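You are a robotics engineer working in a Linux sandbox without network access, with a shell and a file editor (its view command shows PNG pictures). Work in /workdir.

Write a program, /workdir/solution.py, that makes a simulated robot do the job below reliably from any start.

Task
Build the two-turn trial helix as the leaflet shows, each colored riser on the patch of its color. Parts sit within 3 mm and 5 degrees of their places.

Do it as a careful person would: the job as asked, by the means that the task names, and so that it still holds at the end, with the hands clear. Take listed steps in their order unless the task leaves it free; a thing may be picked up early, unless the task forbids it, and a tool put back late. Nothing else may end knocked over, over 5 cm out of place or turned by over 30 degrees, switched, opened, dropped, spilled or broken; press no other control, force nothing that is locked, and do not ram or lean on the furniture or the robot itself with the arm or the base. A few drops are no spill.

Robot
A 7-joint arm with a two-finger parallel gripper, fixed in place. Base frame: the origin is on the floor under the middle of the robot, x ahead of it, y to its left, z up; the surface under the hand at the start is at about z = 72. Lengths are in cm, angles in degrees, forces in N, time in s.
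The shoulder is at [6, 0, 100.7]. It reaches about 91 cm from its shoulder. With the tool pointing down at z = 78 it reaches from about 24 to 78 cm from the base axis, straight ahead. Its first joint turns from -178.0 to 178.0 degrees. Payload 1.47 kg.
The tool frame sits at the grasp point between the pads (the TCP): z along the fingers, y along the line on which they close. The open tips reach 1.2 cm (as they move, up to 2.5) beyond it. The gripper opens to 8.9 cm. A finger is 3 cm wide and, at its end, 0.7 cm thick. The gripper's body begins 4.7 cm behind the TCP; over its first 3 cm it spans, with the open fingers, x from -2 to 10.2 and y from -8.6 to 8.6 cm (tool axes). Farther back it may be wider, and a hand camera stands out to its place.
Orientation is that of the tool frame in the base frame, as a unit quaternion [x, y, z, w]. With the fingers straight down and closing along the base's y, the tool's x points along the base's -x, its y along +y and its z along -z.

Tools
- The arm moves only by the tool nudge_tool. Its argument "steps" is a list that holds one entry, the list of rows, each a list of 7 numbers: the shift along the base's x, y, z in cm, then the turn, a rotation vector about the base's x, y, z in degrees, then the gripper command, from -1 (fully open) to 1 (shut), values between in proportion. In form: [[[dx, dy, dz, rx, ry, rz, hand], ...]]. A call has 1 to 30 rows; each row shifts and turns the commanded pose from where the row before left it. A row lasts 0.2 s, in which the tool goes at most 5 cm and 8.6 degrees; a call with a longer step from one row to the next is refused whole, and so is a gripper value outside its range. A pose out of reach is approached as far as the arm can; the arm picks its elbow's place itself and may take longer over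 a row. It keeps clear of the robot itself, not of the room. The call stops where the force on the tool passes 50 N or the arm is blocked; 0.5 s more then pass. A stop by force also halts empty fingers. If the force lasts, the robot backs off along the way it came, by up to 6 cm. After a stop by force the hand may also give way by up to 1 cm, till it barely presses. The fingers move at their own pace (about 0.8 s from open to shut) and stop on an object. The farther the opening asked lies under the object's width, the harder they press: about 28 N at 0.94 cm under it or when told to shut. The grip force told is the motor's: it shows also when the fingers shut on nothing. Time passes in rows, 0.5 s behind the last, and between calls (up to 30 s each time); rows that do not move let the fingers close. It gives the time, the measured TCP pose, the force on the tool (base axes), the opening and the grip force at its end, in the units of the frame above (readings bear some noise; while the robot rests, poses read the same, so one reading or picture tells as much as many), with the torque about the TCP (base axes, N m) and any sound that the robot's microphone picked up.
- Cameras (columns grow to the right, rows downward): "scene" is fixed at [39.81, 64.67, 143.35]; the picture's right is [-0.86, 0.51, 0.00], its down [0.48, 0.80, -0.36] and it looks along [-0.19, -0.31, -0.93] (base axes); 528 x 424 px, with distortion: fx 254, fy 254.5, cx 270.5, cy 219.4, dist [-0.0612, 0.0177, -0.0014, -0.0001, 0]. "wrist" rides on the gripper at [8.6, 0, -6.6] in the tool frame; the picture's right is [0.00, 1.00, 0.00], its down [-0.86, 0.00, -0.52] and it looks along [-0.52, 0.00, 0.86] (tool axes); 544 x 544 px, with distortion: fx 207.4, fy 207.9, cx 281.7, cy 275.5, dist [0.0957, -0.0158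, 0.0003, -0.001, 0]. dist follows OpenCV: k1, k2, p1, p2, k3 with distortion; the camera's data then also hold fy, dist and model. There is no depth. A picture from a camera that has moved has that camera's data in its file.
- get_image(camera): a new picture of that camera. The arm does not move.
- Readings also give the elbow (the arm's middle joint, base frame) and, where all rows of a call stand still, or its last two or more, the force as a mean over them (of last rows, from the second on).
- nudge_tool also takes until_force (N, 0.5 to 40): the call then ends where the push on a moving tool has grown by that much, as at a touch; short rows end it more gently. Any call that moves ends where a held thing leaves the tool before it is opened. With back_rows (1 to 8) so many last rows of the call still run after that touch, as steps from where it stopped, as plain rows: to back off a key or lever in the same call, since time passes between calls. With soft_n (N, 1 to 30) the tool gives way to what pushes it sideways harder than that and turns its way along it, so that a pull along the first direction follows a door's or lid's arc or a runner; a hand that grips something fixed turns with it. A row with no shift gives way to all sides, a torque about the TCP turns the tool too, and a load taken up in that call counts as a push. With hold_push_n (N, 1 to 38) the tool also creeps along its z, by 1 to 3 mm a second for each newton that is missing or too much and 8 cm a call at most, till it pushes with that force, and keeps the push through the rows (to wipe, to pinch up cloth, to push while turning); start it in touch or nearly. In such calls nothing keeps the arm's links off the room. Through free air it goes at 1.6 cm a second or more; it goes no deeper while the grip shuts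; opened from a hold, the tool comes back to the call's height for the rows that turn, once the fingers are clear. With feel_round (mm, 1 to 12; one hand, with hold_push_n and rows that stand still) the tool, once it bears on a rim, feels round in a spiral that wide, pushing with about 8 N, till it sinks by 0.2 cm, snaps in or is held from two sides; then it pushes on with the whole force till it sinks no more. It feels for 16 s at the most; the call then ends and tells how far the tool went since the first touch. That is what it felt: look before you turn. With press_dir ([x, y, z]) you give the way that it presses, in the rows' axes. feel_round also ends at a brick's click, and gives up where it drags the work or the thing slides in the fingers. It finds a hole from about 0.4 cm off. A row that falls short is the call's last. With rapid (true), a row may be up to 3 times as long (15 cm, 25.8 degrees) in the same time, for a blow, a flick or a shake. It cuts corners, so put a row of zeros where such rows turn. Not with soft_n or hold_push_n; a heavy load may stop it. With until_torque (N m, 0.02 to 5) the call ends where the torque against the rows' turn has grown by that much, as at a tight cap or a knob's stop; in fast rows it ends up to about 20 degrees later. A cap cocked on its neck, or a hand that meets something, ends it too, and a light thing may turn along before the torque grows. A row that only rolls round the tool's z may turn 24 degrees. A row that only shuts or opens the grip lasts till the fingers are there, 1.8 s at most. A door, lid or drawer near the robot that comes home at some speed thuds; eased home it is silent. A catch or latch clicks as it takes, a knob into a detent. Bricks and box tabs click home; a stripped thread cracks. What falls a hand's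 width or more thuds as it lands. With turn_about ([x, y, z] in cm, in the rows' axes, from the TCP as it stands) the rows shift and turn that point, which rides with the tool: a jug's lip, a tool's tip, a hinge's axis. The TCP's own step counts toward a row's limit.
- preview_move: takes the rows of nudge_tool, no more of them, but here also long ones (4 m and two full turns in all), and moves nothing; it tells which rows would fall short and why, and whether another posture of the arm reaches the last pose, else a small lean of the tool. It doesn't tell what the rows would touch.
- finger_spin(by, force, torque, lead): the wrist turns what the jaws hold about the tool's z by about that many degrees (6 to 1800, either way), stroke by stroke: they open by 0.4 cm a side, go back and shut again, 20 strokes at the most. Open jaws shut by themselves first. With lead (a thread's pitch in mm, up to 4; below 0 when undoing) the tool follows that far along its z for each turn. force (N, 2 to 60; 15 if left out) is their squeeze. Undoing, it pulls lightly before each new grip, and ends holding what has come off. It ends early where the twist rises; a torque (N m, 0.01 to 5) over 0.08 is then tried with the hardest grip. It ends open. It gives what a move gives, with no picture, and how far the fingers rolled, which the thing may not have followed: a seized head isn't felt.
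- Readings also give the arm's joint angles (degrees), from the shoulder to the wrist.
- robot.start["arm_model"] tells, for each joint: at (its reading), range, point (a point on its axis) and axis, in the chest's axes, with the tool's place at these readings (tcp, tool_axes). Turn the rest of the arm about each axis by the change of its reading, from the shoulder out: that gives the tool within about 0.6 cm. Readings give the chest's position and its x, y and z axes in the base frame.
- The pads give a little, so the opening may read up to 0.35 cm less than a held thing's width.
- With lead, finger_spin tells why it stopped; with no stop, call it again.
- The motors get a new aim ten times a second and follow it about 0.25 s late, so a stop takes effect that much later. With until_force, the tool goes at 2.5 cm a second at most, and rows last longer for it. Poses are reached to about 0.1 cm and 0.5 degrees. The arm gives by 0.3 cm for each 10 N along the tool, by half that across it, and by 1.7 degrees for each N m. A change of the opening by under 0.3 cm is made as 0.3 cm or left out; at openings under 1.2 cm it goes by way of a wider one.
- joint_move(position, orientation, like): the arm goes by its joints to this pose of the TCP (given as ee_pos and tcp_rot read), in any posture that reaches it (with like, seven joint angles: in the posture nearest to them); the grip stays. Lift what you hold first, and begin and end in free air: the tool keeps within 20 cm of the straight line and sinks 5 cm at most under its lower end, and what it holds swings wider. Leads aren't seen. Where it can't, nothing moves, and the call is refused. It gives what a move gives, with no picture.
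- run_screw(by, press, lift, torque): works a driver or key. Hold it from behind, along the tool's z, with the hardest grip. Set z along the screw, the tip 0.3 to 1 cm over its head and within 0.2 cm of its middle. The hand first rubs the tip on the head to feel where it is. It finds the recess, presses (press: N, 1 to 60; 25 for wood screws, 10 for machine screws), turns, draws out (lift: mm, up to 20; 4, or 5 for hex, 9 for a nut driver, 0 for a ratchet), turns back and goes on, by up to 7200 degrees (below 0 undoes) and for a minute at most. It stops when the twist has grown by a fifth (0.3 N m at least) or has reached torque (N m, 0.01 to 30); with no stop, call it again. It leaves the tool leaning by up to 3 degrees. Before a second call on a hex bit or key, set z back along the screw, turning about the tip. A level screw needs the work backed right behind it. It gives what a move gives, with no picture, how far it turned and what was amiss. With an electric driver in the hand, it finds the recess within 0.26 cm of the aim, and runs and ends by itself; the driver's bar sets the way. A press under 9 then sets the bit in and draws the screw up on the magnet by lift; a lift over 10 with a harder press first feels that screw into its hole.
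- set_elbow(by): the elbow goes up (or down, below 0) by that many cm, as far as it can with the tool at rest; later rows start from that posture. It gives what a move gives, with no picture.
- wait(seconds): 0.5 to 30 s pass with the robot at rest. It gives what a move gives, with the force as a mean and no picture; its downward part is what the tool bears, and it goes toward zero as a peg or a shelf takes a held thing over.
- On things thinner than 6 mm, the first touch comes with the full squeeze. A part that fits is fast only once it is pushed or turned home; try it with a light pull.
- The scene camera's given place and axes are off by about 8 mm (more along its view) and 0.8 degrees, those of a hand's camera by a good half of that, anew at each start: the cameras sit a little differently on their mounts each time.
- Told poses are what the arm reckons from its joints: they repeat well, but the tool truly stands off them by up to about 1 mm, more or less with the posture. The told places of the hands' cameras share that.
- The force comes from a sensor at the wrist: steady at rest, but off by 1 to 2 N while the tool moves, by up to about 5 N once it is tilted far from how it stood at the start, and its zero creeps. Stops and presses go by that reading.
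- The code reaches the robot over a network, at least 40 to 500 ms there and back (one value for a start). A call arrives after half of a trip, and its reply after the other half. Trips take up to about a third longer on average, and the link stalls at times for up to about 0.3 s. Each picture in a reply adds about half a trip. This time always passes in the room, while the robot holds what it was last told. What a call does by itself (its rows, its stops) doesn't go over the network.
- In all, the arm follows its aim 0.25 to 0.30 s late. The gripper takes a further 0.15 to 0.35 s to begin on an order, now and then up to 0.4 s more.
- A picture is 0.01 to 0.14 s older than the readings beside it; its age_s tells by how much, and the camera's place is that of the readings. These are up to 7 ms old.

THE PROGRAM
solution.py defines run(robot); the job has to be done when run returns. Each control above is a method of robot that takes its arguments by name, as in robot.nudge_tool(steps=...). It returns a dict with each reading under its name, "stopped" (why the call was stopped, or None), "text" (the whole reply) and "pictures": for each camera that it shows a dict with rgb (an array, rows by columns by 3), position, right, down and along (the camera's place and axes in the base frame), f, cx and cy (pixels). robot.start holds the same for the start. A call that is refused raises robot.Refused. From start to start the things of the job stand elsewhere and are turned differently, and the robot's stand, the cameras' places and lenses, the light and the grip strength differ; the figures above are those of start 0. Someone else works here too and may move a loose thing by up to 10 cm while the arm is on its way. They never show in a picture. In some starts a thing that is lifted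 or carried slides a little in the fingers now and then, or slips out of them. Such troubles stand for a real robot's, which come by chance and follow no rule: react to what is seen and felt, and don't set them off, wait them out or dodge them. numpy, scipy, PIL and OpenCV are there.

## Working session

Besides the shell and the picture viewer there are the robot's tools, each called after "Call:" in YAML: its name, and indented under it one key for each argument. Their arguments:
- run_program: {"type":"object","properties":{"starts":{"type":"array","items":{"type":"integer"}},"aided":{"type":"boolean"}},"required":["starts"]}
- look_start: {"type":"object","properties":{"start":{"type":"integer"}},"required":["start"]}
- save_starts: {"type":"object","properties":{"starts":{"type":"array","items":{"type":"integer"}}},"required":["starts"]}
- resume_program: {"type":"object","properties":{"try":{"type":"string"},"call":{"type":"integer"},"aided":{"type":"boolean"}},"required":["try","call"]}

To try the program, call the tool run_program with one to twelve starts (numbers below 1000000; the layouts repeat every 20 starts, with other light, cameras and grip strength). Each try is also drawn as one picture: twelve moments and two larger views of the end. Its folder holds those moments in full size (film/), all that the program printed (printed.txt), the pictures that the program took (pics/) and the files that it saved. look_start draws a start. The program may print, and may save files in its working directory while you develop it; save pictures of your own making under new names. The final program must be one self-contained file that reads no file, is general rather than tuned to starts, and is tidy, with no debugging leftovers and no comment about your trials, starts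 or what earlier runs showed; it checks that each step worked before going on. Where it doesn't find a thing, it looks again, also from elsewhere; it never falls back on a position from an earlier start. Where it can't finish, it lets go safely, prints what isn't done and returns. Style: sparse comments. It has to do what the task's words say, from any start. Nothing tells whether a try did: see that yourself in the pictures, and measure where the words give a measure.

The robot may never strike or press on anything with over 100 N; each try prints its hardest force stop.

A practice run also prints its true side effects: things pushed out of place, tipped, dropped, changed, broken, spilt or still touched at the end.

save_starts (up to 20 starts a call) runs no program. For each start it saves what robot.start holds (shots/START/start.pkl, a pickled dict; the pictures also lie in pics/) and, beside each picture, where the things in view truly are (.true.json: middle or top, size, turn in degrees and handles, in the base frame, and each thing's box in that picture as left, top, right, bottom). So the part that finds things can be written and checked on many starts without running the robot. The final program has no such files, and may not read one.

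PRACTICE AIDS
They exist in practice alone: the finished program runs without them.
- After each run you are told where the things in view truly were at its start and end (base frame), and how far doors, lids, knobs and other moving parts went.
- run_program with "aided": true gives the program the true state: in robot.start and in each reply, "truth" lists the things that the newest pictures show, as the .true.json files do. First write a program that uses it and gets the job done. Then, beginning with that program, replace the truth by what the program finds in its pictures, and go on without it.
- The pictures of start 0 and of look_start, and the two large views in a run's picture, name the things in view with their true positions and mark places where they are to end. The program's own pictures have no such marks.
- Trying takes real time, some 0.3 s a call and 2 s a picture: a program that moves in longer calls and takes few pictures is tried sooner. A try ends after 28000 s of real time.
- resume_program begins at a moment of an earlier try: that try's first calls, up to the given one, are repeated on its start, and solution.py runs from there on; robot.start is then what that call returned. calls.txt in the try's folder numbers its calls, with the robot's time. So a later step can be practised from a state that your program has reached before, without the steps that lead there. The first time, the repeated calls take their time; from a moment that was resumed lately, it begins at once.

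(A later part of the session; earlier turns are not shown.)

```bash
cd /workdir && cat src/a_geometry.py
```

```text
"""Builds the two-turn trial helix.

Every part is found and followed by fitting its edges to the wrist camera's pictures, also while it is
in the fingers. Lengths are in cm, angles in degrees, poses are 4 x 4 matrices in the base frame.
"""
import collections
import contextlib
import functools
import itertools

import cv2
import numpy as np
from scipy.ndimage import gaussian_filter1d, maximum_filter
from scipy.optimize import linear_sum_assignment
from scipy.spatial.transform import Rotation

TABLE_Z = 72.0
BOARD_THICKNESS = 0.9
RADIUS = 12.0
RISE = 1.1
ARCH_HEIGHT = 4.4
RISER_HEIGHTS = {"red": 1.4, "yellow": 2.5, "green": 3.6, "blue": 4.7}
LONG_PIN, SHORT_PIN = 1.4, 0.8
FULL_OPENING = 8.87

# Colours as log(red / green), log(blue / green) and the spread of each.
CHROMA = {
    "red": (1.02, -0.18, 0.22, 0.2), "yellow": (0.22, -1.3, 0.2, 0.4), "green": (-0.5, -0.5, 0.2, 0.2),
    "blue": (-0.3, 0.43, 0.2, 0.2), "orange": (0.7, -0.7, 0.2, 0.27), "wood": (0.2, -0.37, 0.13, 0.15),
    "white": (0.07, -0.1, 0.12, 0.12), "black": (0.04, -0.06, 0.14, 0.16),
    "brass": (0.23, -0.55, 0.15, 0.2),
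}


# ---------------------------------------------------------------- poses and solids

def pose(x=0.0, y=0.0, z=0.0, yaw=0.0, pitch=0.0, roll=0.0):
    T = np.eye(4)
    T[:3, :3] = Rotation.from_euler("xyz", [roll, pitch, yaw], degrees=True).as_matrix()
    T[:3, 3] = x, y, z
    return T


def twist(v):
    T = np.eye(4)
    T[:3, :3] = cv2.Rodrigues(np.radians(v[3:6]))[0]
    T[:3, 3] = v[:3]
    return T


def inv(T):
    return np.linalg.inv(T)


def carry(T, points):
    return np.asarray(points, float) @ T[:3, :3].T + T[:3, 3]


def raised(T, dz):
    return pose(z=dz) @ T


def heading(T):
    return np.degrees(np.arctan2(T[..., 1, 0], T[..., 0, 0]))


def levelled(T):
    return pose(*T[:3, 3], yaw=heading(T))


def lean(T):
    return np.degrees(np.arccos(np.clip(T[..., 2, 2], -1, 1)))


def turn_between(A, B):
    return Rotation.from_matrix(B[:3, :3] @ A[:3, :3].T).as_rotvec(degrees=True)


def gap(A, B):
    return np.linalg.norm(A[:3, 3] - B[:3, 3])


def close(A, B, distance, angle):
    return gap(A, B) < distance and np.linalg.norm(turn_between(A, B)) < angle


def wrap(angle):
    return (angle + 180.0) % 360.0 - 180.0


def unit(v):
    return v / np.maximum(np.linalg.norm(v, axis=-1, keepdims=True), 1e-9)


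DOWN = pose(pitch=180)


class Solids:
    """A set of oriented boxes."""

    def __init__(self, frames=(), halves=()):
        self.frames = np.reshape(frames, (-1, 4, 4))
        self.halves = np.reshape(halves, (-1, 3))

    @staticmethod
    def box(xs, ys, zs):
        low, high = np.sort([xs, ys, zs]).T
        return Solids(pose(*(low + high) / 2), (high - low) / 2)

    @staticmethod
    def join(sets):
        sets = [Solids(), *sets]
        return Solids(np.concatenate([s.frames for s in sets]), np.concatenate([s.halves for s in sets]))

    def moved(self, T):
        return Solids(T @ self.frames, self.halves)

    def grown(self, margin):
        return Solids(self.frames, self.halves + margin)

    def widened(self, margin):
        return self.grown(margin * np.linalg.norm(self.frames[:, :2, :3], axis=1))

    def only(self, chosen):
        return Solids(self.frames[chosen], self.halves[chosen])

    def near(self, point, distance):
        outside = np.maximum(np.abs(self.local(np.array([point]))[:, 0]) - self.halves, 0)
        return self.only(np.linalg.norm(outside, axis=1) < distance)

    def extents(self):
        return (np.abs(self.frames[:, :3, :3]) * self.halves[:, None]).sum(2)

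    def local(self, points):
        return (points[None] - self.frames[:, None, :3, 3]) @ self.frames[:, :3, :3]

    def corners(self):
        signs = np.array(list(itertools.product((-1, 1), repeat=3)))
        offsets = (self.halves[:, None] * signs) @ self.frames[:, :3, :3].transpose(0, 2, 1)
        return (self.frames[:, None, :3, 3] + offsets).reshape(-1, 3)

    def skin(self, spacing):
        points = []
        for T, half in zip(self.frames, self.halves):
            axes = [np.linspace(-h, h, int(2 * h / spacing) + 2) for h in half]
            grid = np.stack(np.meshgrid(*axes), -1).reshape(-1, 3)
            points.append(carry(T, grid[(np.abs(grid) > half - 1e-6).any(1)]))
        return np.concatenate(points)

    def faces(self, spacing):
        """Points on the outer faces, and their normals."""
        points, normals = [], []
        for T, half, axis, side in ((T, half, axis, side) for T, half in zip(self.frames, self.halves)
                                    for axis in range(3) for side in (-1, 1)):
            counts = np.round(2 * half / spacing).astype(int)
            axes = [(2 * np.arange(n) + 1 - n) * h / max(n, 1) for h, n in zip(half, counts)]
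            axes[axis] = [side * (half[axis] + 0.05)]
            points.append(carry(T, np.stack(np.meshgrid(*axes), -1).reshape(-1, 3)))
            normals.append(np.tile(side * T[:3, axis], (len(points[-1]), 1)))
        points, normals = np.concatenate(points), np.concatenate(normals)
        outer = self.distances(points) > 0.02
        return points[outer], normals[outer]

    def distances(self, points):
        return (np.abs(self.local(points)) - self.halves[:, None]).max(2).min(0, initial=np.inf)

    def clearance(self, points):
        return self.distances(points).min()

    def crossings(self, start, step):
        """Where lines, given in the boxes' own axes, enter and leave them."""
        a, b = ((side * self.halves[:, None] - start) / (step + 1e-9) for side in (-1, 1))
        return np.minimum(a, b).max(2), np.maximum(a, b).min(2)

    def tops(self, points):
        """The height of the highest face over or under each point."""
        enter, leave = self.crossings(self.local(points * (1, 1, 0)), self.frames[:, None, 2, :3])
        return np.where(enter < leave, leave, -np.inf).max(0, initial=-np.inf)

    def hide(self, eye, points):
        if not len(self.frames) or not len(points):
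            return np.zeros(len(points), bool)
        middle = points.mean(0)
        line, spread = middle - eye, np.linalg.norm(points - middle, axis=1).max()
        offsets = self.frames[:, :3, 3] - eye
        aside = offsets - np.clip(offsets @ line / (line @ line), 0, 1)[:, None] * line
        boxes = self.only(np.linalg.norm(aside, axis=1) < spread + np.linalg.norm(self.halves, axis=1))
        start = boxes.local(eye[None])
        enter, leave = boxes.crossings(start, boxes.local(points) - start)
        return ((enter < leave) & (enter < 1) & (leave > 0)).any(0)


def tip_reach(opening):
    """How far the fingertips stand beyond the TCP."""
    return np.interp(opening, [0, 2.2, 3.6, 4.5, 5.3, 6.7, 8.87], [2.44, 2.51, 2.44, 2.35, 2.24, 1.93, 1.21])


def hand_solids(opening):
    tip, pad = tip_reach(opening), opening / 2
    sections = [(1.5, 0.72, 0, 0.7), (1.5, 1.5, 0.7, 4.0), (1.7, 2.6, 4.0, 5.2), (1.9, 4.2, 5.2, 9.0)]
    boxes = [Solids.box((-wide, wide), (side * pad, side * (pad + thick)), (tip - top, tip - foot))
             for wide, thick, foot, top in sections for side in (-1, 1)]
    return Solids.join(boxes + [Solids.box((-3.3, 3.3), (-5.0, 5.0), (-9.0, -5.2))])


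CAMERA_SOLIDS = Solids.join([Solids.box((6.0, 10.6), (-2.5, 2.5), (-9.0, -4.7)),
                             Solids.box((-9.0, -3.3), (-3.0, 3.0), (-12.0, -8.0))])


# ---------------------------------------------------------------- the parts' shapes

UP, UNDER = (0, 0, 1), (0, 0, -1)
PLAIN, BRIGHT_LEFT, WOOD_LEFT = range(3)


def line(a, b, face=UP, other=None, kind=PLAIN, spacing=0.4):
    """Edge samples as rows of point, tangent, two face normals and the edge's kind."""
    a, b = np.array(a, float), np.array(b, float)
    length = np.linalg.norm(b - a)
    along = np.linspace(0.25, length - 0.25, max(2, int(length / spacing)))
    return np.array([[*(a + unit(b - a) * s), *unit(b - a), *face, *(other or face), kind] for s in along])


def ring(centre, bright_inside=False, count=12, face=UP):
    """The rim of a hole or a screw head."""
    turn = face[2] if bright_inside else -face[2]
    angles = np.arange(count) * 2 * np.pi / count
    return np.array([[*(np.array(centre) + [0.34 * c, 0.34 * s, 0]), -s * turn, c * turn, 0, *face, *face,
                      BRIGHT_LEFT] for c, s in zip(np.cos(angles), np.sin(angles))])


def box_edges(x, y, height, spacing=0.4):
    edges = []
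    for s in (-1, 1):
        for z, face in ((height, UP), (0, UNDER)):
            edges.append(line((-x, s * y, z), (x, s * y, z), face, (0, s, 0), spacing=spacing))
            edges.append(line((s * x, -y, z), (s * x, y, z), face, (s, 0, 0), spacing=spacing))
        for t in (-1, 1):
            edges.append(line((s * x, t * y, 0), (s * x, t * y, height), (s, 0, 0), (0, t, 0), spacing=spacing))
    return np.concatenate(edges)


def moved_edges(T, edges):
    turned = [edges[:, i:i + 3] @ T[:3, :3].T for i in (3, 6, 9)]
    return np.hstack([carry(T, edges[:, :3]), *turned, edges[:, 12:]])


def rectangle_print(x, y, centre=np.eye(4)):
    """What a rectangle looks like from above: 1 on it, -1 around it."""
    def weights(points):
        outside = (np.abs(carry(inv(centre), points)[..., :2]) - (x, y)).max(-1)
        return (outside < 0) * 1.0 - ((outside > 0.15) & (outside < 1.0))
    return weights


class Shape:
    """A part's model. Its origin lies under its middle; `top` is the height of its upper face there."""

    def __init__(self, name, edges, solids, top, prints, holes=(), pin=LONG_PIN, symmetric=True):
        self.name, self.solids, self.top, self.prints = name, solids, top, prints
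        self.edges = np.concatenate([edges, *[ring(hole, face=UNDER) for hole in holes]])
        self.holes, self.pin = np.array(holes, float), pin
        self.turns = [np.eye(4), pose(yaw=180)] if symmetric else [np.eye(4)]
        self.skin, self.faces = solids.skin(0.7), solids.faces(0.7)
        self.size = np.linalg.norm(self.skin[:, :2], axis=1).max()
        self.centre = pose(*(edges[:, :3].min(0) + edges[:, :3].max(0)) / 2)
        self.half = np.array([*np.abs(self.skin[:, :2]).max(0), top / 2])

    def grounded(self, turn):
        """The part's pose when it is turned so and stands on the origin."""
        points = carry(turn, self.skin)
        low, high = points.min(0), points.max(0)
        return pose(*-(low + high)[:2] / 2, -low[2]) @ turn


def pin_solids(height):
    places = [(0, -1, LONG_PIN), (0, 1, LONG_PIN), (-3, 0, SHORT_PIN), (3, 0, SHORT_PIN)]
    return [Solids.box((x - 0.3, x + 0.3), (y - 0.3, y + 0.3), (height, height + h)) for x, y, h in places]


def riser_shape(colour):
    h = RISER_HEIGHTS[colour]
    solids = Solids.join([Solids.box((-3.65, 3.65), (-2, 2), (0, h))] + pin_solids(h))
    return Shape(colour + " riser", box_edges(3.65, 2, h), solids, h, [(colour, rectangle_print(3.65, 2))],
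                 [(-3, 0, 0), (3, 0, 0)], SHORT_PIN)


def arch_shape():
    h, under, leg = ARCH_HEIGHT, ARCH_HEIGHT - 0.6, 2.35
    outer = box_edges(3.65, 2, h)
    edges = [outer[(outer[:, 2] > 0.1) | (np.abs(outer[:, 0]) > leg + 0.2)]]
    for s, t in itertools.product((-1, 1), repeat=2):
        edges.append(line((0, t * 2, under), (s * leg, t * 2, under), (0, t, 0), UNDER))
        edges.append(line((s * leg, t * 2, 0), (s * leg, t * 2, under), (0, t, 0), (-s, 0, 0)))
        edges.append(line((s * leg, 0, 0), (s * leg, t * 2, 0), (-s, 0, 0), UNDER))
    boxes = [Solids.box((s * leg, s * 3.65), (-2, 2), (0, h)) for s in (-1, 1)]
    solids = Solids.join(boxes + [Solids.box((-3.65, 3.65), (-2, 2), (under, h))] + pin_solids(h))
    return Shape("arch riser", np.concatenate(edges), solids, h, [("white", rectangle_print(3.65, 2))],
                 [(-3, 0, 0), (3, 0, 0)], SHORT_PIN)


def block_shape(name, colour, marks, *prints):
    x, y, h = 1.9, 0.9, 1.6
    edges = np.concatenate([box_edges(x, y, h, 0.25), ring((0, 0, h)), *marks(y, h)])
    return Shape(name, edges, Solids.box((-x, x), (-y, y), (0, h)), h, [(colour, rectangle_print(x, y)), *prints],
                 [(0, 0, 0)])


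def screw_heads(y, h):
    return [ring((s * 1.15, 0, h + 0.22), True) for s in (-1, 1)]


def screw_print(points):
    x, y = np.abs(points[..., 0]), np.abs(points[..., 1])
    off = np.hypot(x - 1.15, y)
    return (off < 0.4) * 1.0 - ((off > 0.6) & (x < 1.7) & (y < 0.8))


def stripes(y, h):
    corners = [(-y, 0), (-y, h), (y, h), (y, 0)]
    faces = [(0, -1, 0), UP, (0, 1, 0)]
    edges = []
    for x, way in ((-1.46, -1), (-0.84, 1), (0.84, -1), (1.46, 1)):
        for face, a, b in zip(faces, corners, corners[1:]):
            edges.append(line(*[(x, *a), (x, *b)][::way], face, kind=BRIGHT_LEFT, spacing=0.3))
    return edges


def stripe_print(points):
    x, y = np.abs(points[..., 0]), np.abs(points[..., 1])
    return (y < 0.9) * ((np.abs(x - 1.15) < 0.32) * 1.0 - (x < 0.6))


def on_arc(radius, angle, below=0.0):
    """A point of an arc's deck; the angle counts from its middle toward its high end."""
    a = np.radians(angle)
    return np.array([radius * np.cos(a) - RADIUS, radius * np.sin(a), 1.55 + RISE * angle / 90 - below])


def arc_shape():
    hole_radius, hole_angle, end = np.hypot(RADIUS, 1), 45 - np.degrees(np.arctan2(1, RADIUS)), 44.75
    edges = []
    for radius, way in ((10.16, 1), (11.54, -1), (12.46, 1), (13.84, -1)):
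        for angle in np.linspace(-43, 43, 30):
            if abs(radius - RADIUS) > 1 or abs(abs(angle) - hole_angle) > 2.5:
                tangent = unit(on_arc(radius, angle + way) - on_arc(radius, angle - way))
                edges.append([[*on_arc(radius, angle), *tangent, *UP, *UP, WOOD_LEFT]])
    boxes = []
    for s in (-1, 1):
        edges.append(ring(on_arc(hole_radius, s * hole_angle), count=20))
        edges.append(line(on_arc(10, s * end), on_arc(14, s * end), spacing=0.3))
        foot = pose(*on_arc(RADIUS, s * 39.5)[:2], RISE * (s > 0), yaw=s * 39.5)
        boxes.append(Solids.box((-2, 2), (-1.1, 1.1), (0, 0.6)).moved(foot))
        sole = [(*on_arc(r, s * a)[:2], foot[2, 3]) for r, a in ((10, 34), (14, 34), (14, end), (10, end), (10, 34))]
        edges += [line(a, b, UNDER) for a, b in itertools.pairwise(sole)]
    for radius, angle in itertools.product((10, 14), np.linspace(-32, 32, 24)):
        tangent = unit(on_arc(radius, angle + 1) - on_arc(radius, angle - 1))
        edges.append([[*on_arc(radius, angle, 0.5), *tangent, *UNDER, *UNDER, PLAIN]])
    for angle in np.arange(-40, 41, 10):
        deck = pose(*on_arc(RADIUS, angle), yaw=angle, roll=3.3)
        boxes.append(Solids.box((-2, 2), (-1.1, 1.1), (-0.5, 0)).moved(deck))

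    def weights(points):
        across = np.abs(np.hypot(points[..., 0] + RADIUS, points[..., 1]) - RADIUS)
        inside = np.abs(np.arctan2(points[..., 1], points[..., 0] + RADIUS)) < np.radians(end)
        return inside * ((across < 0.46) * 1.0 - ((across > 0.6) & (across < 1.75)))

    holes = [(*on_arc(hole_radius, s * hole_angle)[:2], RISE * (s > 0)) for s in (-1, 1)]
    return Shape("roadbed arc", np.concatenate(edges), Solids.join(boxes), 1.55, [("wood", weights)], holes,
                 symmetric=False)


def station(quarter, z=0.0):
    """A place on the helix in the board's frame, counted in quarter turns from the red patch."""
    return pose(yaw=90 * quarter) @ pose(RADIUS, 0, z)


def board_shape():
    def outline(x, y):
        return [line(a, b, spacing=0.6) for a, b in itertools.pairwise([(x, y, 0), (-x, y, 0), (-x, -y, 0),
                                                                         (x, -y, 0), (x, y, 0)])]

    edges = [moved_edges(station(k), side) for k in range(4) for side in outline(4.09, 2.39)]
    edges += [moved_edges(pose(yaw=45), side[::2]) for side in outline(14.44, 14.44)]
    boxes = [Solids.box((-14.5, 14.5), (-14.5, 14.5), (-3, 0)).moved(pose(yaw=45))]
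    boxes += [Solids.box((x - 0.3, x + 0.3), (-0.3, 0.3), (0, SHORT_PIN)).moved(station(k))
              for k in range(4) for x in (-3, 3)]
    prints = [(colour, rectangle_print(4.1, 2.4, station(k))) for k, colour in enumerate(RISER_HEIGHTS)]
    return Shape("baseboard", np.concatenate(edges), Solids.join(boxes), 0.0, prints, symmetric=False)


BOARD, ARC, ARCH = board_shape(), arc_shape(), arch_shape()
RISERS = [riser_shape(colour) for colour in RISER_HEIGHTS]
FEEDER = block_shape("feeder terminal", "black", screw_heads, ("brass", screw_print))
BUMPER = block_shape("track bumper", "orange", stripes, ("white", stripe_print))

RACK_PITCH = 6.12
RACK_SLOT = Solids.join([Solids.box((-14.2, 2.3), (-12.2, 12.2), (-2, -0.6)),
                         *[Solids.box((-5.4, 2.2), ys, (-2, top))
                           for ys, top in (((-10, -6), 0), ((-3.65, -2.95), 0.85), ((6, 10), RISE))]])

# The leaflet's stand and the bench's two ends, seen from the middle between the racks.
LEAFLET = Solids.box((0, 25), (-33, 33), (4, 34)).moved(pose(15.5, pitch=27))
WALLS = Solids.join([Solids.box((-60, 60), (side * 57, side * 70), (0, 80)) for side in (-1, 1)])


def leaflet_steps():
    """The parts in the leaflet's order, each with its place in the board's frame."""
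    def level(n):
        return RISER_HEIGHTS["red"] + RISE * n

    def arcs(*numbers):
        return [(ARC, station(n + 0.5, level(n))) for n in numbers]

    def arches(*numbers):
        return [(ARCH, station(n, level(n) - ARCH_HEIGHT)) for n in numbers]

    return [*[(riser, station(n)) for n, riser in enumerate(RISERS)], *arcs(0, 1, 2),
            (FEEDER, station(0, level(0)) @ pose(y=-1)), *arches(4), *arcs(3), *arches(5, 6, 7), *arcs(4, 5, 6),
            *arches(8), *arcs(7), (BUMPER, station(8, level(8)) @ pose(y=1))]


STEPS = leaflet_steps()


class Part:
    """A part that has been seen. Once built in, it has its `step` and its `home` in the board's frame."""

    def __init__(self, shape, at, strayed=False):
        self.shape, self.at, self.strayed = shape, at, strayed
        self.step = self.home = None
        self.doubts = 0.0

    @property
    def solids(self):
        return self.shape.solids.moved(self.at)

    @property
    def middle(self):
        return carry(self.at, (0, 0, self.shape.top))

    def under(self, solids):
        """The share of the part that has some of the solids over it."""
        points = carry(self.at, self.shape.faces[0])
        return (solids.near(self.middle, self.shape.size + 12).grown(-0.12).tops(points) > points[:, 2]).mean()
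```

```bash
cd /workdir && cat src/c_arm.py src/d_holds.py
```

```text
# ---------------------------------------------------------------- the arm

SHOULDER = np.array([6.0, 0.0, 100.7])
LONGEST_STRETCH, LEAST_DISTANCE = 63.6, 21.0
CAMERA_MOUNT = pose(8.65, 0, -6.645, yaw=90, roll=-31.15)


class Setback(Exception):
    """A step didn't go as meant and has to be tried again."""


def to_wrist(tool):
    return tool[..., :3, 3] - 24.7 * tool[..., :3, 2] - SHOULDER


def stretch(tool):
    """The distance from the shoulder to the wrist joint that a tool pose needs."""
    line, axis = to_wrist(tool), tool[..., :3, 2]
    return np.hypot(np.linalg.norm(np.cross(line, axis), axis=-1) - 7.6, (line * axis).sum(-1))


def azimuth(tool):
    line = to_wrist(tool)
    return np.degrees(np.arctan2(line[..., 1], line[..., 0]))


def wrist_roll(tool):
    return wrap(azimuth(tool) - heading(tool @ DOWN) - 180)


def distance_out(tool):
    return np.linalg.norm(to_wrist(tool)[..., :2], axis=-1)


def within_reach(tool, least=LEAST_DISTANCE):
    outward = unit(to_wrist(tool) * (1, 1, 0))
    tool = pose(*outward * max(0.0, least - distance_out(tool))) @ tool
    while stretch(tool) > LONGEST_STRETCH + 0.3 and distance_out(tool) > least:
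        tool = pose(*-0.2 * outward) @ tool
    return tool


def above(tool, body, obstacles, margin):
    """The tool pose, raised until what rides on it is over the obstacles."""
    points = carry(tool, body.corners())
    return raised(tool, max(0.0, (obstacles.near(tool[:3, 3], 22).tops(points) - points[:, 2]).max() + margin))


def backed(tool, distance):
    """The tool drawn back along the steepest line that keeps the pads in their planes."""
    return pose(*distance * unit(UP - tool[2, 1] * tool[:3, 1])) @ tool


def blend(A, B, share):
    T = twist([0, 0, 0, *turn_between(A, B) * share]) @ A
    T[:3, 3] = A[:3, 3] + share * (B[:3, 3] - A[:3, 3])
    return T


def eased(distance, angle):
    """The shares of a move that its rows reach, with a soft start and end."""
    shares = np.linspace(0, 1, int(max(distance / 3.0, angle / 5.5)) + 3)[1:]
    return shares * shares * (3 - 2 * shares)


def straight(A, B):
    return [blend(A, B, s) for s in eased(gap(A, B), np.linalg.norm(turn_between(A, B)))]


class Arm:
    """Moves the tool. `at` is its pose as the last picture told it, with the moves since then added."""

    def __init__(self, robot):
        self.robot, self.asked, self.gripped = robot, FULL_OPENING, None
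        self.bias, self.mount_error = np.eye(4), np.eye(4)
        self.note(robot.start)
        mount = inv(self.at) @ camera_pose(robot.start["pictures"]["wrist"])
        self.mount = CAMERA_MOUNT if close(mount, CAMERA_MOUNT, 0.25, 0.6) else mount

    def note(self, reply):
        self.reading = pose(*reply["ee_pos"])
        self.reading[:3, :3] = Rotation.from_quat(reply["tcp_rot"]).as_matrix()
        self.at = self.bias @ self.reading
        self.opening, self.joints = reply["grip_width"], reply["joint angles"]
        if self.gripped and self.opening < self.gripped - 0.6:
            self.gripped = None
            raise Setback("the part has slipped out of the fingers")

    def view_of(self, picture):
        told = camera_pose(picture)
        self.at = told @ inv(self.mount)
        self.bias = pose(*(self.at - self.reading)[:3, 3])
        return View(picture, told @ self.mount_error, self.at, self.opening)

    def look(self):
        return self.view_of(self.robot.get_image(camera="wrist")["pictures"]["wrist"])

    def follow(self, poses, **options):
        """Runs through the poses with the present grip; False if the robot stopped or fell short."""
        hand, rows = float(np.clip(1 - 2 * self.asked / FULL_OPENING, -1, 1)), []
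        for A, B in itertools.pairwise([self.at, *poses]):
            turn = turn_between(A, B)
            pieces = int(max(gap(A, B) / 4.9, np.linalg.norm(turn) / 8.5)) + 1
            rows += [[*map(float, np.r_[B[:3, 3] - A[:3, 3], turn] / pieces), hand]] * pieces
        for first in range(0, len(rows), 30):
            reply = self.robot.nudge_tool(steps=[rows[first:first + 30]], **options)
            self.note(reply)
            if reply["stopped"] or "out of reach" in reply["text"]:
                return False
        if close(self.at, poses[-1], 0.4, 1.5) and "feel_round" not in options:
            self.at = poses[-1]
        return True

    def glide(self, poses):
        if not self.follow(poses) and not close(self.at, poses[-1], 0.4, 1.5):
            raise Setback("the arm did not get to its aim")

    def move(self, target):
        if not close(self.at, target, 0.01, 0.05):
            self.glide(straight(self.at, target))

    def straighten(self):
        """Brings the elbow back over the arm's line; it drifts sideways as the tool travels."""
        if abs(self.joints[2]) > 15:
            bend = self.joints[3]
            stoop = 86 - np.degrees(np.arctan2(to_wrist(self.at)[2], distance_out(self.at))) - bend / 2
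            like = [azimuth(self.at), stoop, 0, bend, 0, 180 - stoop - bend, self.roll()]
            with contextlib.suppress(self.robot.Refused):
                self.note(self.robot.joint_move(
                    position=self.reading[:3, 3].tolist(), like=np.array(like, float).tolist(),
                    orientation=Rotation.from_matrix(self.reading[:3, :3]).as_quat().tolist()))

    def roll(self):
        return self.joints[6] + wrap(wrist_roll(self.at) - self.joints[6])

    def feel(self, target, step, force):
        """Goes toward the target in short rows; False if it met something first."""
        count = int(gap(self.at, target) / step) + 1
        return self.follow([blend(self.at, target, (i + 1) / count) for i in range(count)], until_force=force)

    def feel_round(self):
        self.follow([self.at] * 3, hold_push_n=8, feel_round=4, press_dir=[0, 0, -1])

    def grip(self, opening):
        self.asked, self.gripped = opening, None
        self.follow([self.at] * 2)

    def swing(self, target):
        """Legs of poses from here to the target that turn the wrist the way its range allows."""
        rolls = [r for r in wrist_roll(target) + np.array([-360, 0, 360]) if abs(r) < 184]
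        sweep = wrap(azimuth(target) - azimuth(self.at))
        turn = sweep + self.roll() - min(rolls, key=lambda r: abs(r - self.roll()))
        unturned = twist([0, 0, 0, 0, 0, -turn]) @ target
        unturned[:3, 3] = target[:3, 3]
        tilt = np.linalg.norm(turn_between(self.at, unturned))

        def on_way(share):
            T = blend(self.at, unturned, share)
            T[:3, :3] = pose(yaw=turn * share)[:3, :3] @ T[:3, :3]
            return T

        count = int(abs(sweep) / 40) + 1
        shares = eased(gap(self.at, target) / count, np.hypot(turn, tilt) / count)
        return [[on_way((leg + share) / count) for share in shares] for leg in range(count)]

    def travel(self, target, obstacles, load=Solids()):
        """Goes to the target over everything on the way; the load is given in the tool's frame."""
        body = Solids.join([hand_solids(self.opening), CAMERA_SOLIDS, load])
        legs = self.swing(target)
        height = max(above(T, body, obstacles.widened(3.5), 2)[2, 3] for T in itertools.chain([self.at], *legs))
        least = min(30.0, distance_out(self.at), distance_out(target))

        def lifted(T):
            return within_reach(raised(T, height - T[2, 3]), least)

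        self.move(lifted(self.at))
        for leg in legs:
            self.straighten()
            self.glide([lifted(T) for T in leg])
        self.straighten()
        self.move(target)


# ---------------------------------------------------------------- ways to hold a part and to move it

PLAYS = [(0, 1.1), (0.2, 0.56)]
TILTS = range(-48, 49, 8)
PAD = np.array([(x, 0, -z) for x in np.linspace(-1.35, 1.35, 10) for z in np.arange(0.15, 2.4, 0.3)])

# The ways that a part can lie, each with a cost for how far that is from upright.
ATTITUDES = [(0, pose()), (14, pose(roll=90)), (14, pose(roll=-90)), (18, pose(pitch=90)), (18, pose(pitch=-90)),
             (30, pose(roll=180))]


class Move:
    """A hold, and where it brings the part: let go at `target`, the part comes to lie at `rest`."""

    def __init__(self, cost, tool, width, target, rest=None):
        self.cost, self.tool, self.width, self.target, self.rest = cost, tool, width, target, rest


def tipped(flip, slant, tilt, depth):
    """The fingertips' pose in a frame on a part's face, in which z leaves the face and the pads close along y."""
    beyond = depth - 0.25 + 2.05 * np.sin(np.radians(abs(slant)))
    return pose(z=-0.25, yaw=flip) @ DOWN @ pose(roll=slant) @ pose(pitch=tilt) @ pose(z=beyond)


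def arc_holds():
    """Holds across an arc's deck, down to a pinch with the pads' corners over a rail."""
    for flip, tilt in itertools.product((0, 180), TILTS):
        corner = 0.25 + (0.6 - 1.5 * np.sin(np.radians(abs(tilt)))) / np.cos(np.radians(tilt))
        for shallow, depth in [(0, 1.2), (0.4, 0.9), (1.8, 0.6)] + [(2.2, corner)] * (abs(tilt) > 10):
            pad = carry(tipped(flip, 0, tilt, depth), PAD)
            centred = pose(x=-pad[np.abs(pad[:, 2] + 0.25) < 0.3, 0].mean())
            for slant in (0, -7, 7, -14, 14):
                tips = centred @ tipped(flip, slant, tilt, depth)
                for angle in range(-40, 41, 5):
                    spot = pose(*on_arc(RADIUS - 0.05, angle), yaw=angle + 90)
                    yield shallow + abs(slant) / 7 + abs(angle) / 10, spot @ tips, 4.1


def block_holds(shape):
    """Holds from all six sides of a riser, an arch or a block, where both pads bear well."""
    depths = [(0, 1.05), (0.4, 0.8), (1.5, 0.55)] if shape.size < 3 else [(0, 1.8), (0.3, 1.3), (0.6, 0.9)]
    ways = [(shallow, tipped(flip, 0, tilt, depth)) for flip in (0, 180) for tilt in TILTS for shallow, depth in depths]
    pads = np.array([carry(tips, PAD) for _, tips in ways]).reshape(-1, 3)
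    for (_, face), quarter in itertools.product(ATTITUDES, (0, 90)):
        frame = pose(z=shape.half[2]) @ face @ pose(yaw=quarter)
        along, across, out = np.abs(shape.half @ frame[:3, :3])
        spans = [(2.5 * (across > 3), 0, 2 * across)] + [(3, -3, 1.3), (3, 3, 1.3)] * bool(shape is ARCH and across > 3)
        for x in np.linspace(-1, 1, 7) * max(along - 0.6, min(along + 0.35, 2.0)):
            for cost, y, width in spans:
                spot = frame @ pose(x, y, out)
                bearing = [shape.solids.distances(carry(spot, pads + (0, side * (width / 2 - 0.2), 0))) < 0
                           for side in (-1, 1)]
                for (shallow, tips), area in zip(ways, 0.09 * np.reshape(bearing, (2, len(ways), -1)).sum(2).min(0)):
                    if area > 0.5:
                        yield cost + shallow + abs(x) / min(along, 2) + 2 * max(0, 1.2 - area), spot @ tips, width


@functools.cache
def holds(shape):
    """All holds of a shape as costs, tool poses in its frame and widths; the plainer ones cost less."""
    costs, tips, widths = zip(*(arc_holds() if shape is ARC else block_holds(shape)))
    tools = np.array(tips)
    tools[:, :3, 3] -= tip_reach(widths)[:, None] * tools[:, :3, 2]
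    return np.array(costs), tools, widths


def doubt(part, move):
    """Makes the holds that are like one that failed dearer."""
    tools = holds(part.shape)[1]
    unlike = ((tools - move.tool)[:, :3] ** 2).sum(1) @ (3, 3, 3, 0.2)
    part.doubts = part.doubts + 3 * np.exp(-unlike)


@functools.cache
def hand_points(width, play):
    hand = hand_solids(width + play).moved(pose(z=tip_reach(width) - tip_reach(width + play)))
    tips = np.arange(len(hand.frames)) < 4
    return hand.only(tips).skin(0.55), Solids.join([hand.only(~tips), CAMERA_SOLIDS]).skin(1.1)


def lean_cost(angle):
    return np.where(angle < 57, angle / 30 + (angle / 34) ** 2, np.inf)


def strain(tools):
    """The cost of tool poses for the arm, infinite out of reach."""
    reach, roll = np.maximum(stretch(tools), stretch(raised(tools, 4))), np.abs(wrist_roll(tools))
    angle = lean(tools @ DOWN)
    cost = lean_cost(angle) + np.maximum(0, reach - 62) * 0.7 + np.maximum(0, roll + angle / 3 - 150) * 0.08
    cost += np.maximum(0, LEAST_DISTANCE + 5 - distance_out(tools)) * 0.2 + roll * 0.001
    return np.where((reach > LONGEST_STRETCH) | (distance_out(tools) < LEAST_DISTANCE), np.inf, cost)


def crowding(tool, width, obstacles):
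    """The cost of the room that the opened hand has there, infinite with none, and the opening for it."""
    obstacles, choices = obstacles.near(tool[:3, 3], 16), []
    for cost, play in PLAYS:
        tips, body = (carry(tool, points) for points in hand_points(width, play))
        room = obstacles.near(tips.mean(0), 7).clearance(tips)
        if room > 0.08:
            room = min(room, obstacles.clearance(body) - 0.1)
        if room > 0.08 and obstacles.hide(backed(tool, 300)[:3, 3], np.vstack([tips, body])[::3]).any():
            room = 0
        choices.append((np.inf if room <= 0.08 else cost + 30 * max(0.0, 0.45 - room) ** 2, width + play))
        if room > 0.4:
            break
    return min(choices)


def taking_costs(part):
    costs, tools, _ = holds(part.shape)
    return costs + part.doubts + strain(part.at @ tools)


def moving_costs(part, goal):
    """What each hold costs the arm where the part is and at its goal, for each turn of the part there."""
    tools = holds(part.shape)[1]
    return taking_costs(part) + np.array([strain(goal @ turn @ tools) for turn in part.shape.turns])


def room_at(part, obstacles):
    """A function that tells the crowding of each hold at the part."""
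    _, tools, widths = holds(part.shape)
    around = Solids.join([obstacles.near(part.middle, 30), part.solids])
    return functools.cache(lambda h: crowding(part.at @ tools[h], widths[h], around)[0])


def direct_move(part, goal, obstacles):
    """The best move that takes a part straight to a goal, or None."""
    _, tools, widths = holds(part.shape)
    costs, room, chosen = moving_costs(part, goal), room_at(part, obstacles), None
    for t, h in zip(*np.unravel_index(np.argsort(costs, axis=None), costs.shape)):
        limit, target = chosen.cost if chosen else np.inf, goal @ part.shape.turns[t]
        if costs[t, h] >= limit:
            break
        if costs[t, h] + room(h) < limit:
            cost = costs[t, h] + room(h) + crowding(target @ tools[h], widths[h], obstacles)[0]
            if cost < limit:
                chosen = Move(cost, tools[h], widths[h], target)
    return chosen


def letting_go(shape, attitude, tool, width, slack):
    """The pose in which to let a part go so that it tips by `slack` into an attitude, and how far it falls."""
    axis = unit(np.cross((attitude @ tool)[:3, 2], UNDER))
    released = shape.grounded(twist([0, 0, 0, *axis * slack]) @ attitude)
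    fall = max(0.0, 0.5 - carry(released @ tool, np.vstack(hand_points(width, PLAYS[0][1])))[:, 2].min())
    return raised(released, fall), fall


def stopover(part, rests, obstacles):
    """The best move that sets a part down, nearer to upright if it can, or None."""
    shape = part.shape
    _, tools, widths = holds(shape)
    taking, room, options, chosen = taking_costs(part), room_at(part, obstacles), [], None
    for number, (penalty, attitude, _, prices) in enumerate(rests):
        half, angles = np.abs(attitude[:3, :3] @ shape.half), lean(attitude @ tools @ DOWN)
        steadiness = 0 if shape is ARC else np.degrees(np.arctan2(half[:2].min(), half[2]))
        for slack in (s for s in (0, 12, 22) if s <= 0.6 * steadiness):
            costs = taking + penalty + (slack / 15) ** 2
            bounds = costs + lean_cost(np.abs(angles - slack)) + prices.min()
            options += [(bounds[h], costs[h], h, slack, number) for h in np.flatnonzero(np.isfinite(bounds))]
    for bound, cost, h, slack, number in sorted(options):
        _, attitude, places, prices = rests[number]
        limit = chosen.cost - 0.7 if chosen else np.inf
        if bound >= limit:
            break
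        if bound + room(h) >= limit:
            continue
        released, fall = letting_go(shape, attitude, tools[h], widths[h], slack)
        costs = cost + room(h) + 2 * fall + prices + strain(places @ released @ tools[h])
        for k in np.argsort(costs)[:8] if fall < 1.2 else ():
            if costs[k] < limit:
                total = costs[k] + crowding(places[k] @ released @ tools[h], widths[h], obstacles)[0]
                if total < limit:
                    limit = total
                    chosen = Move(total, tools[h], widths[h], places[k] @ released, places[k] @ attitude)
    return chosen
```

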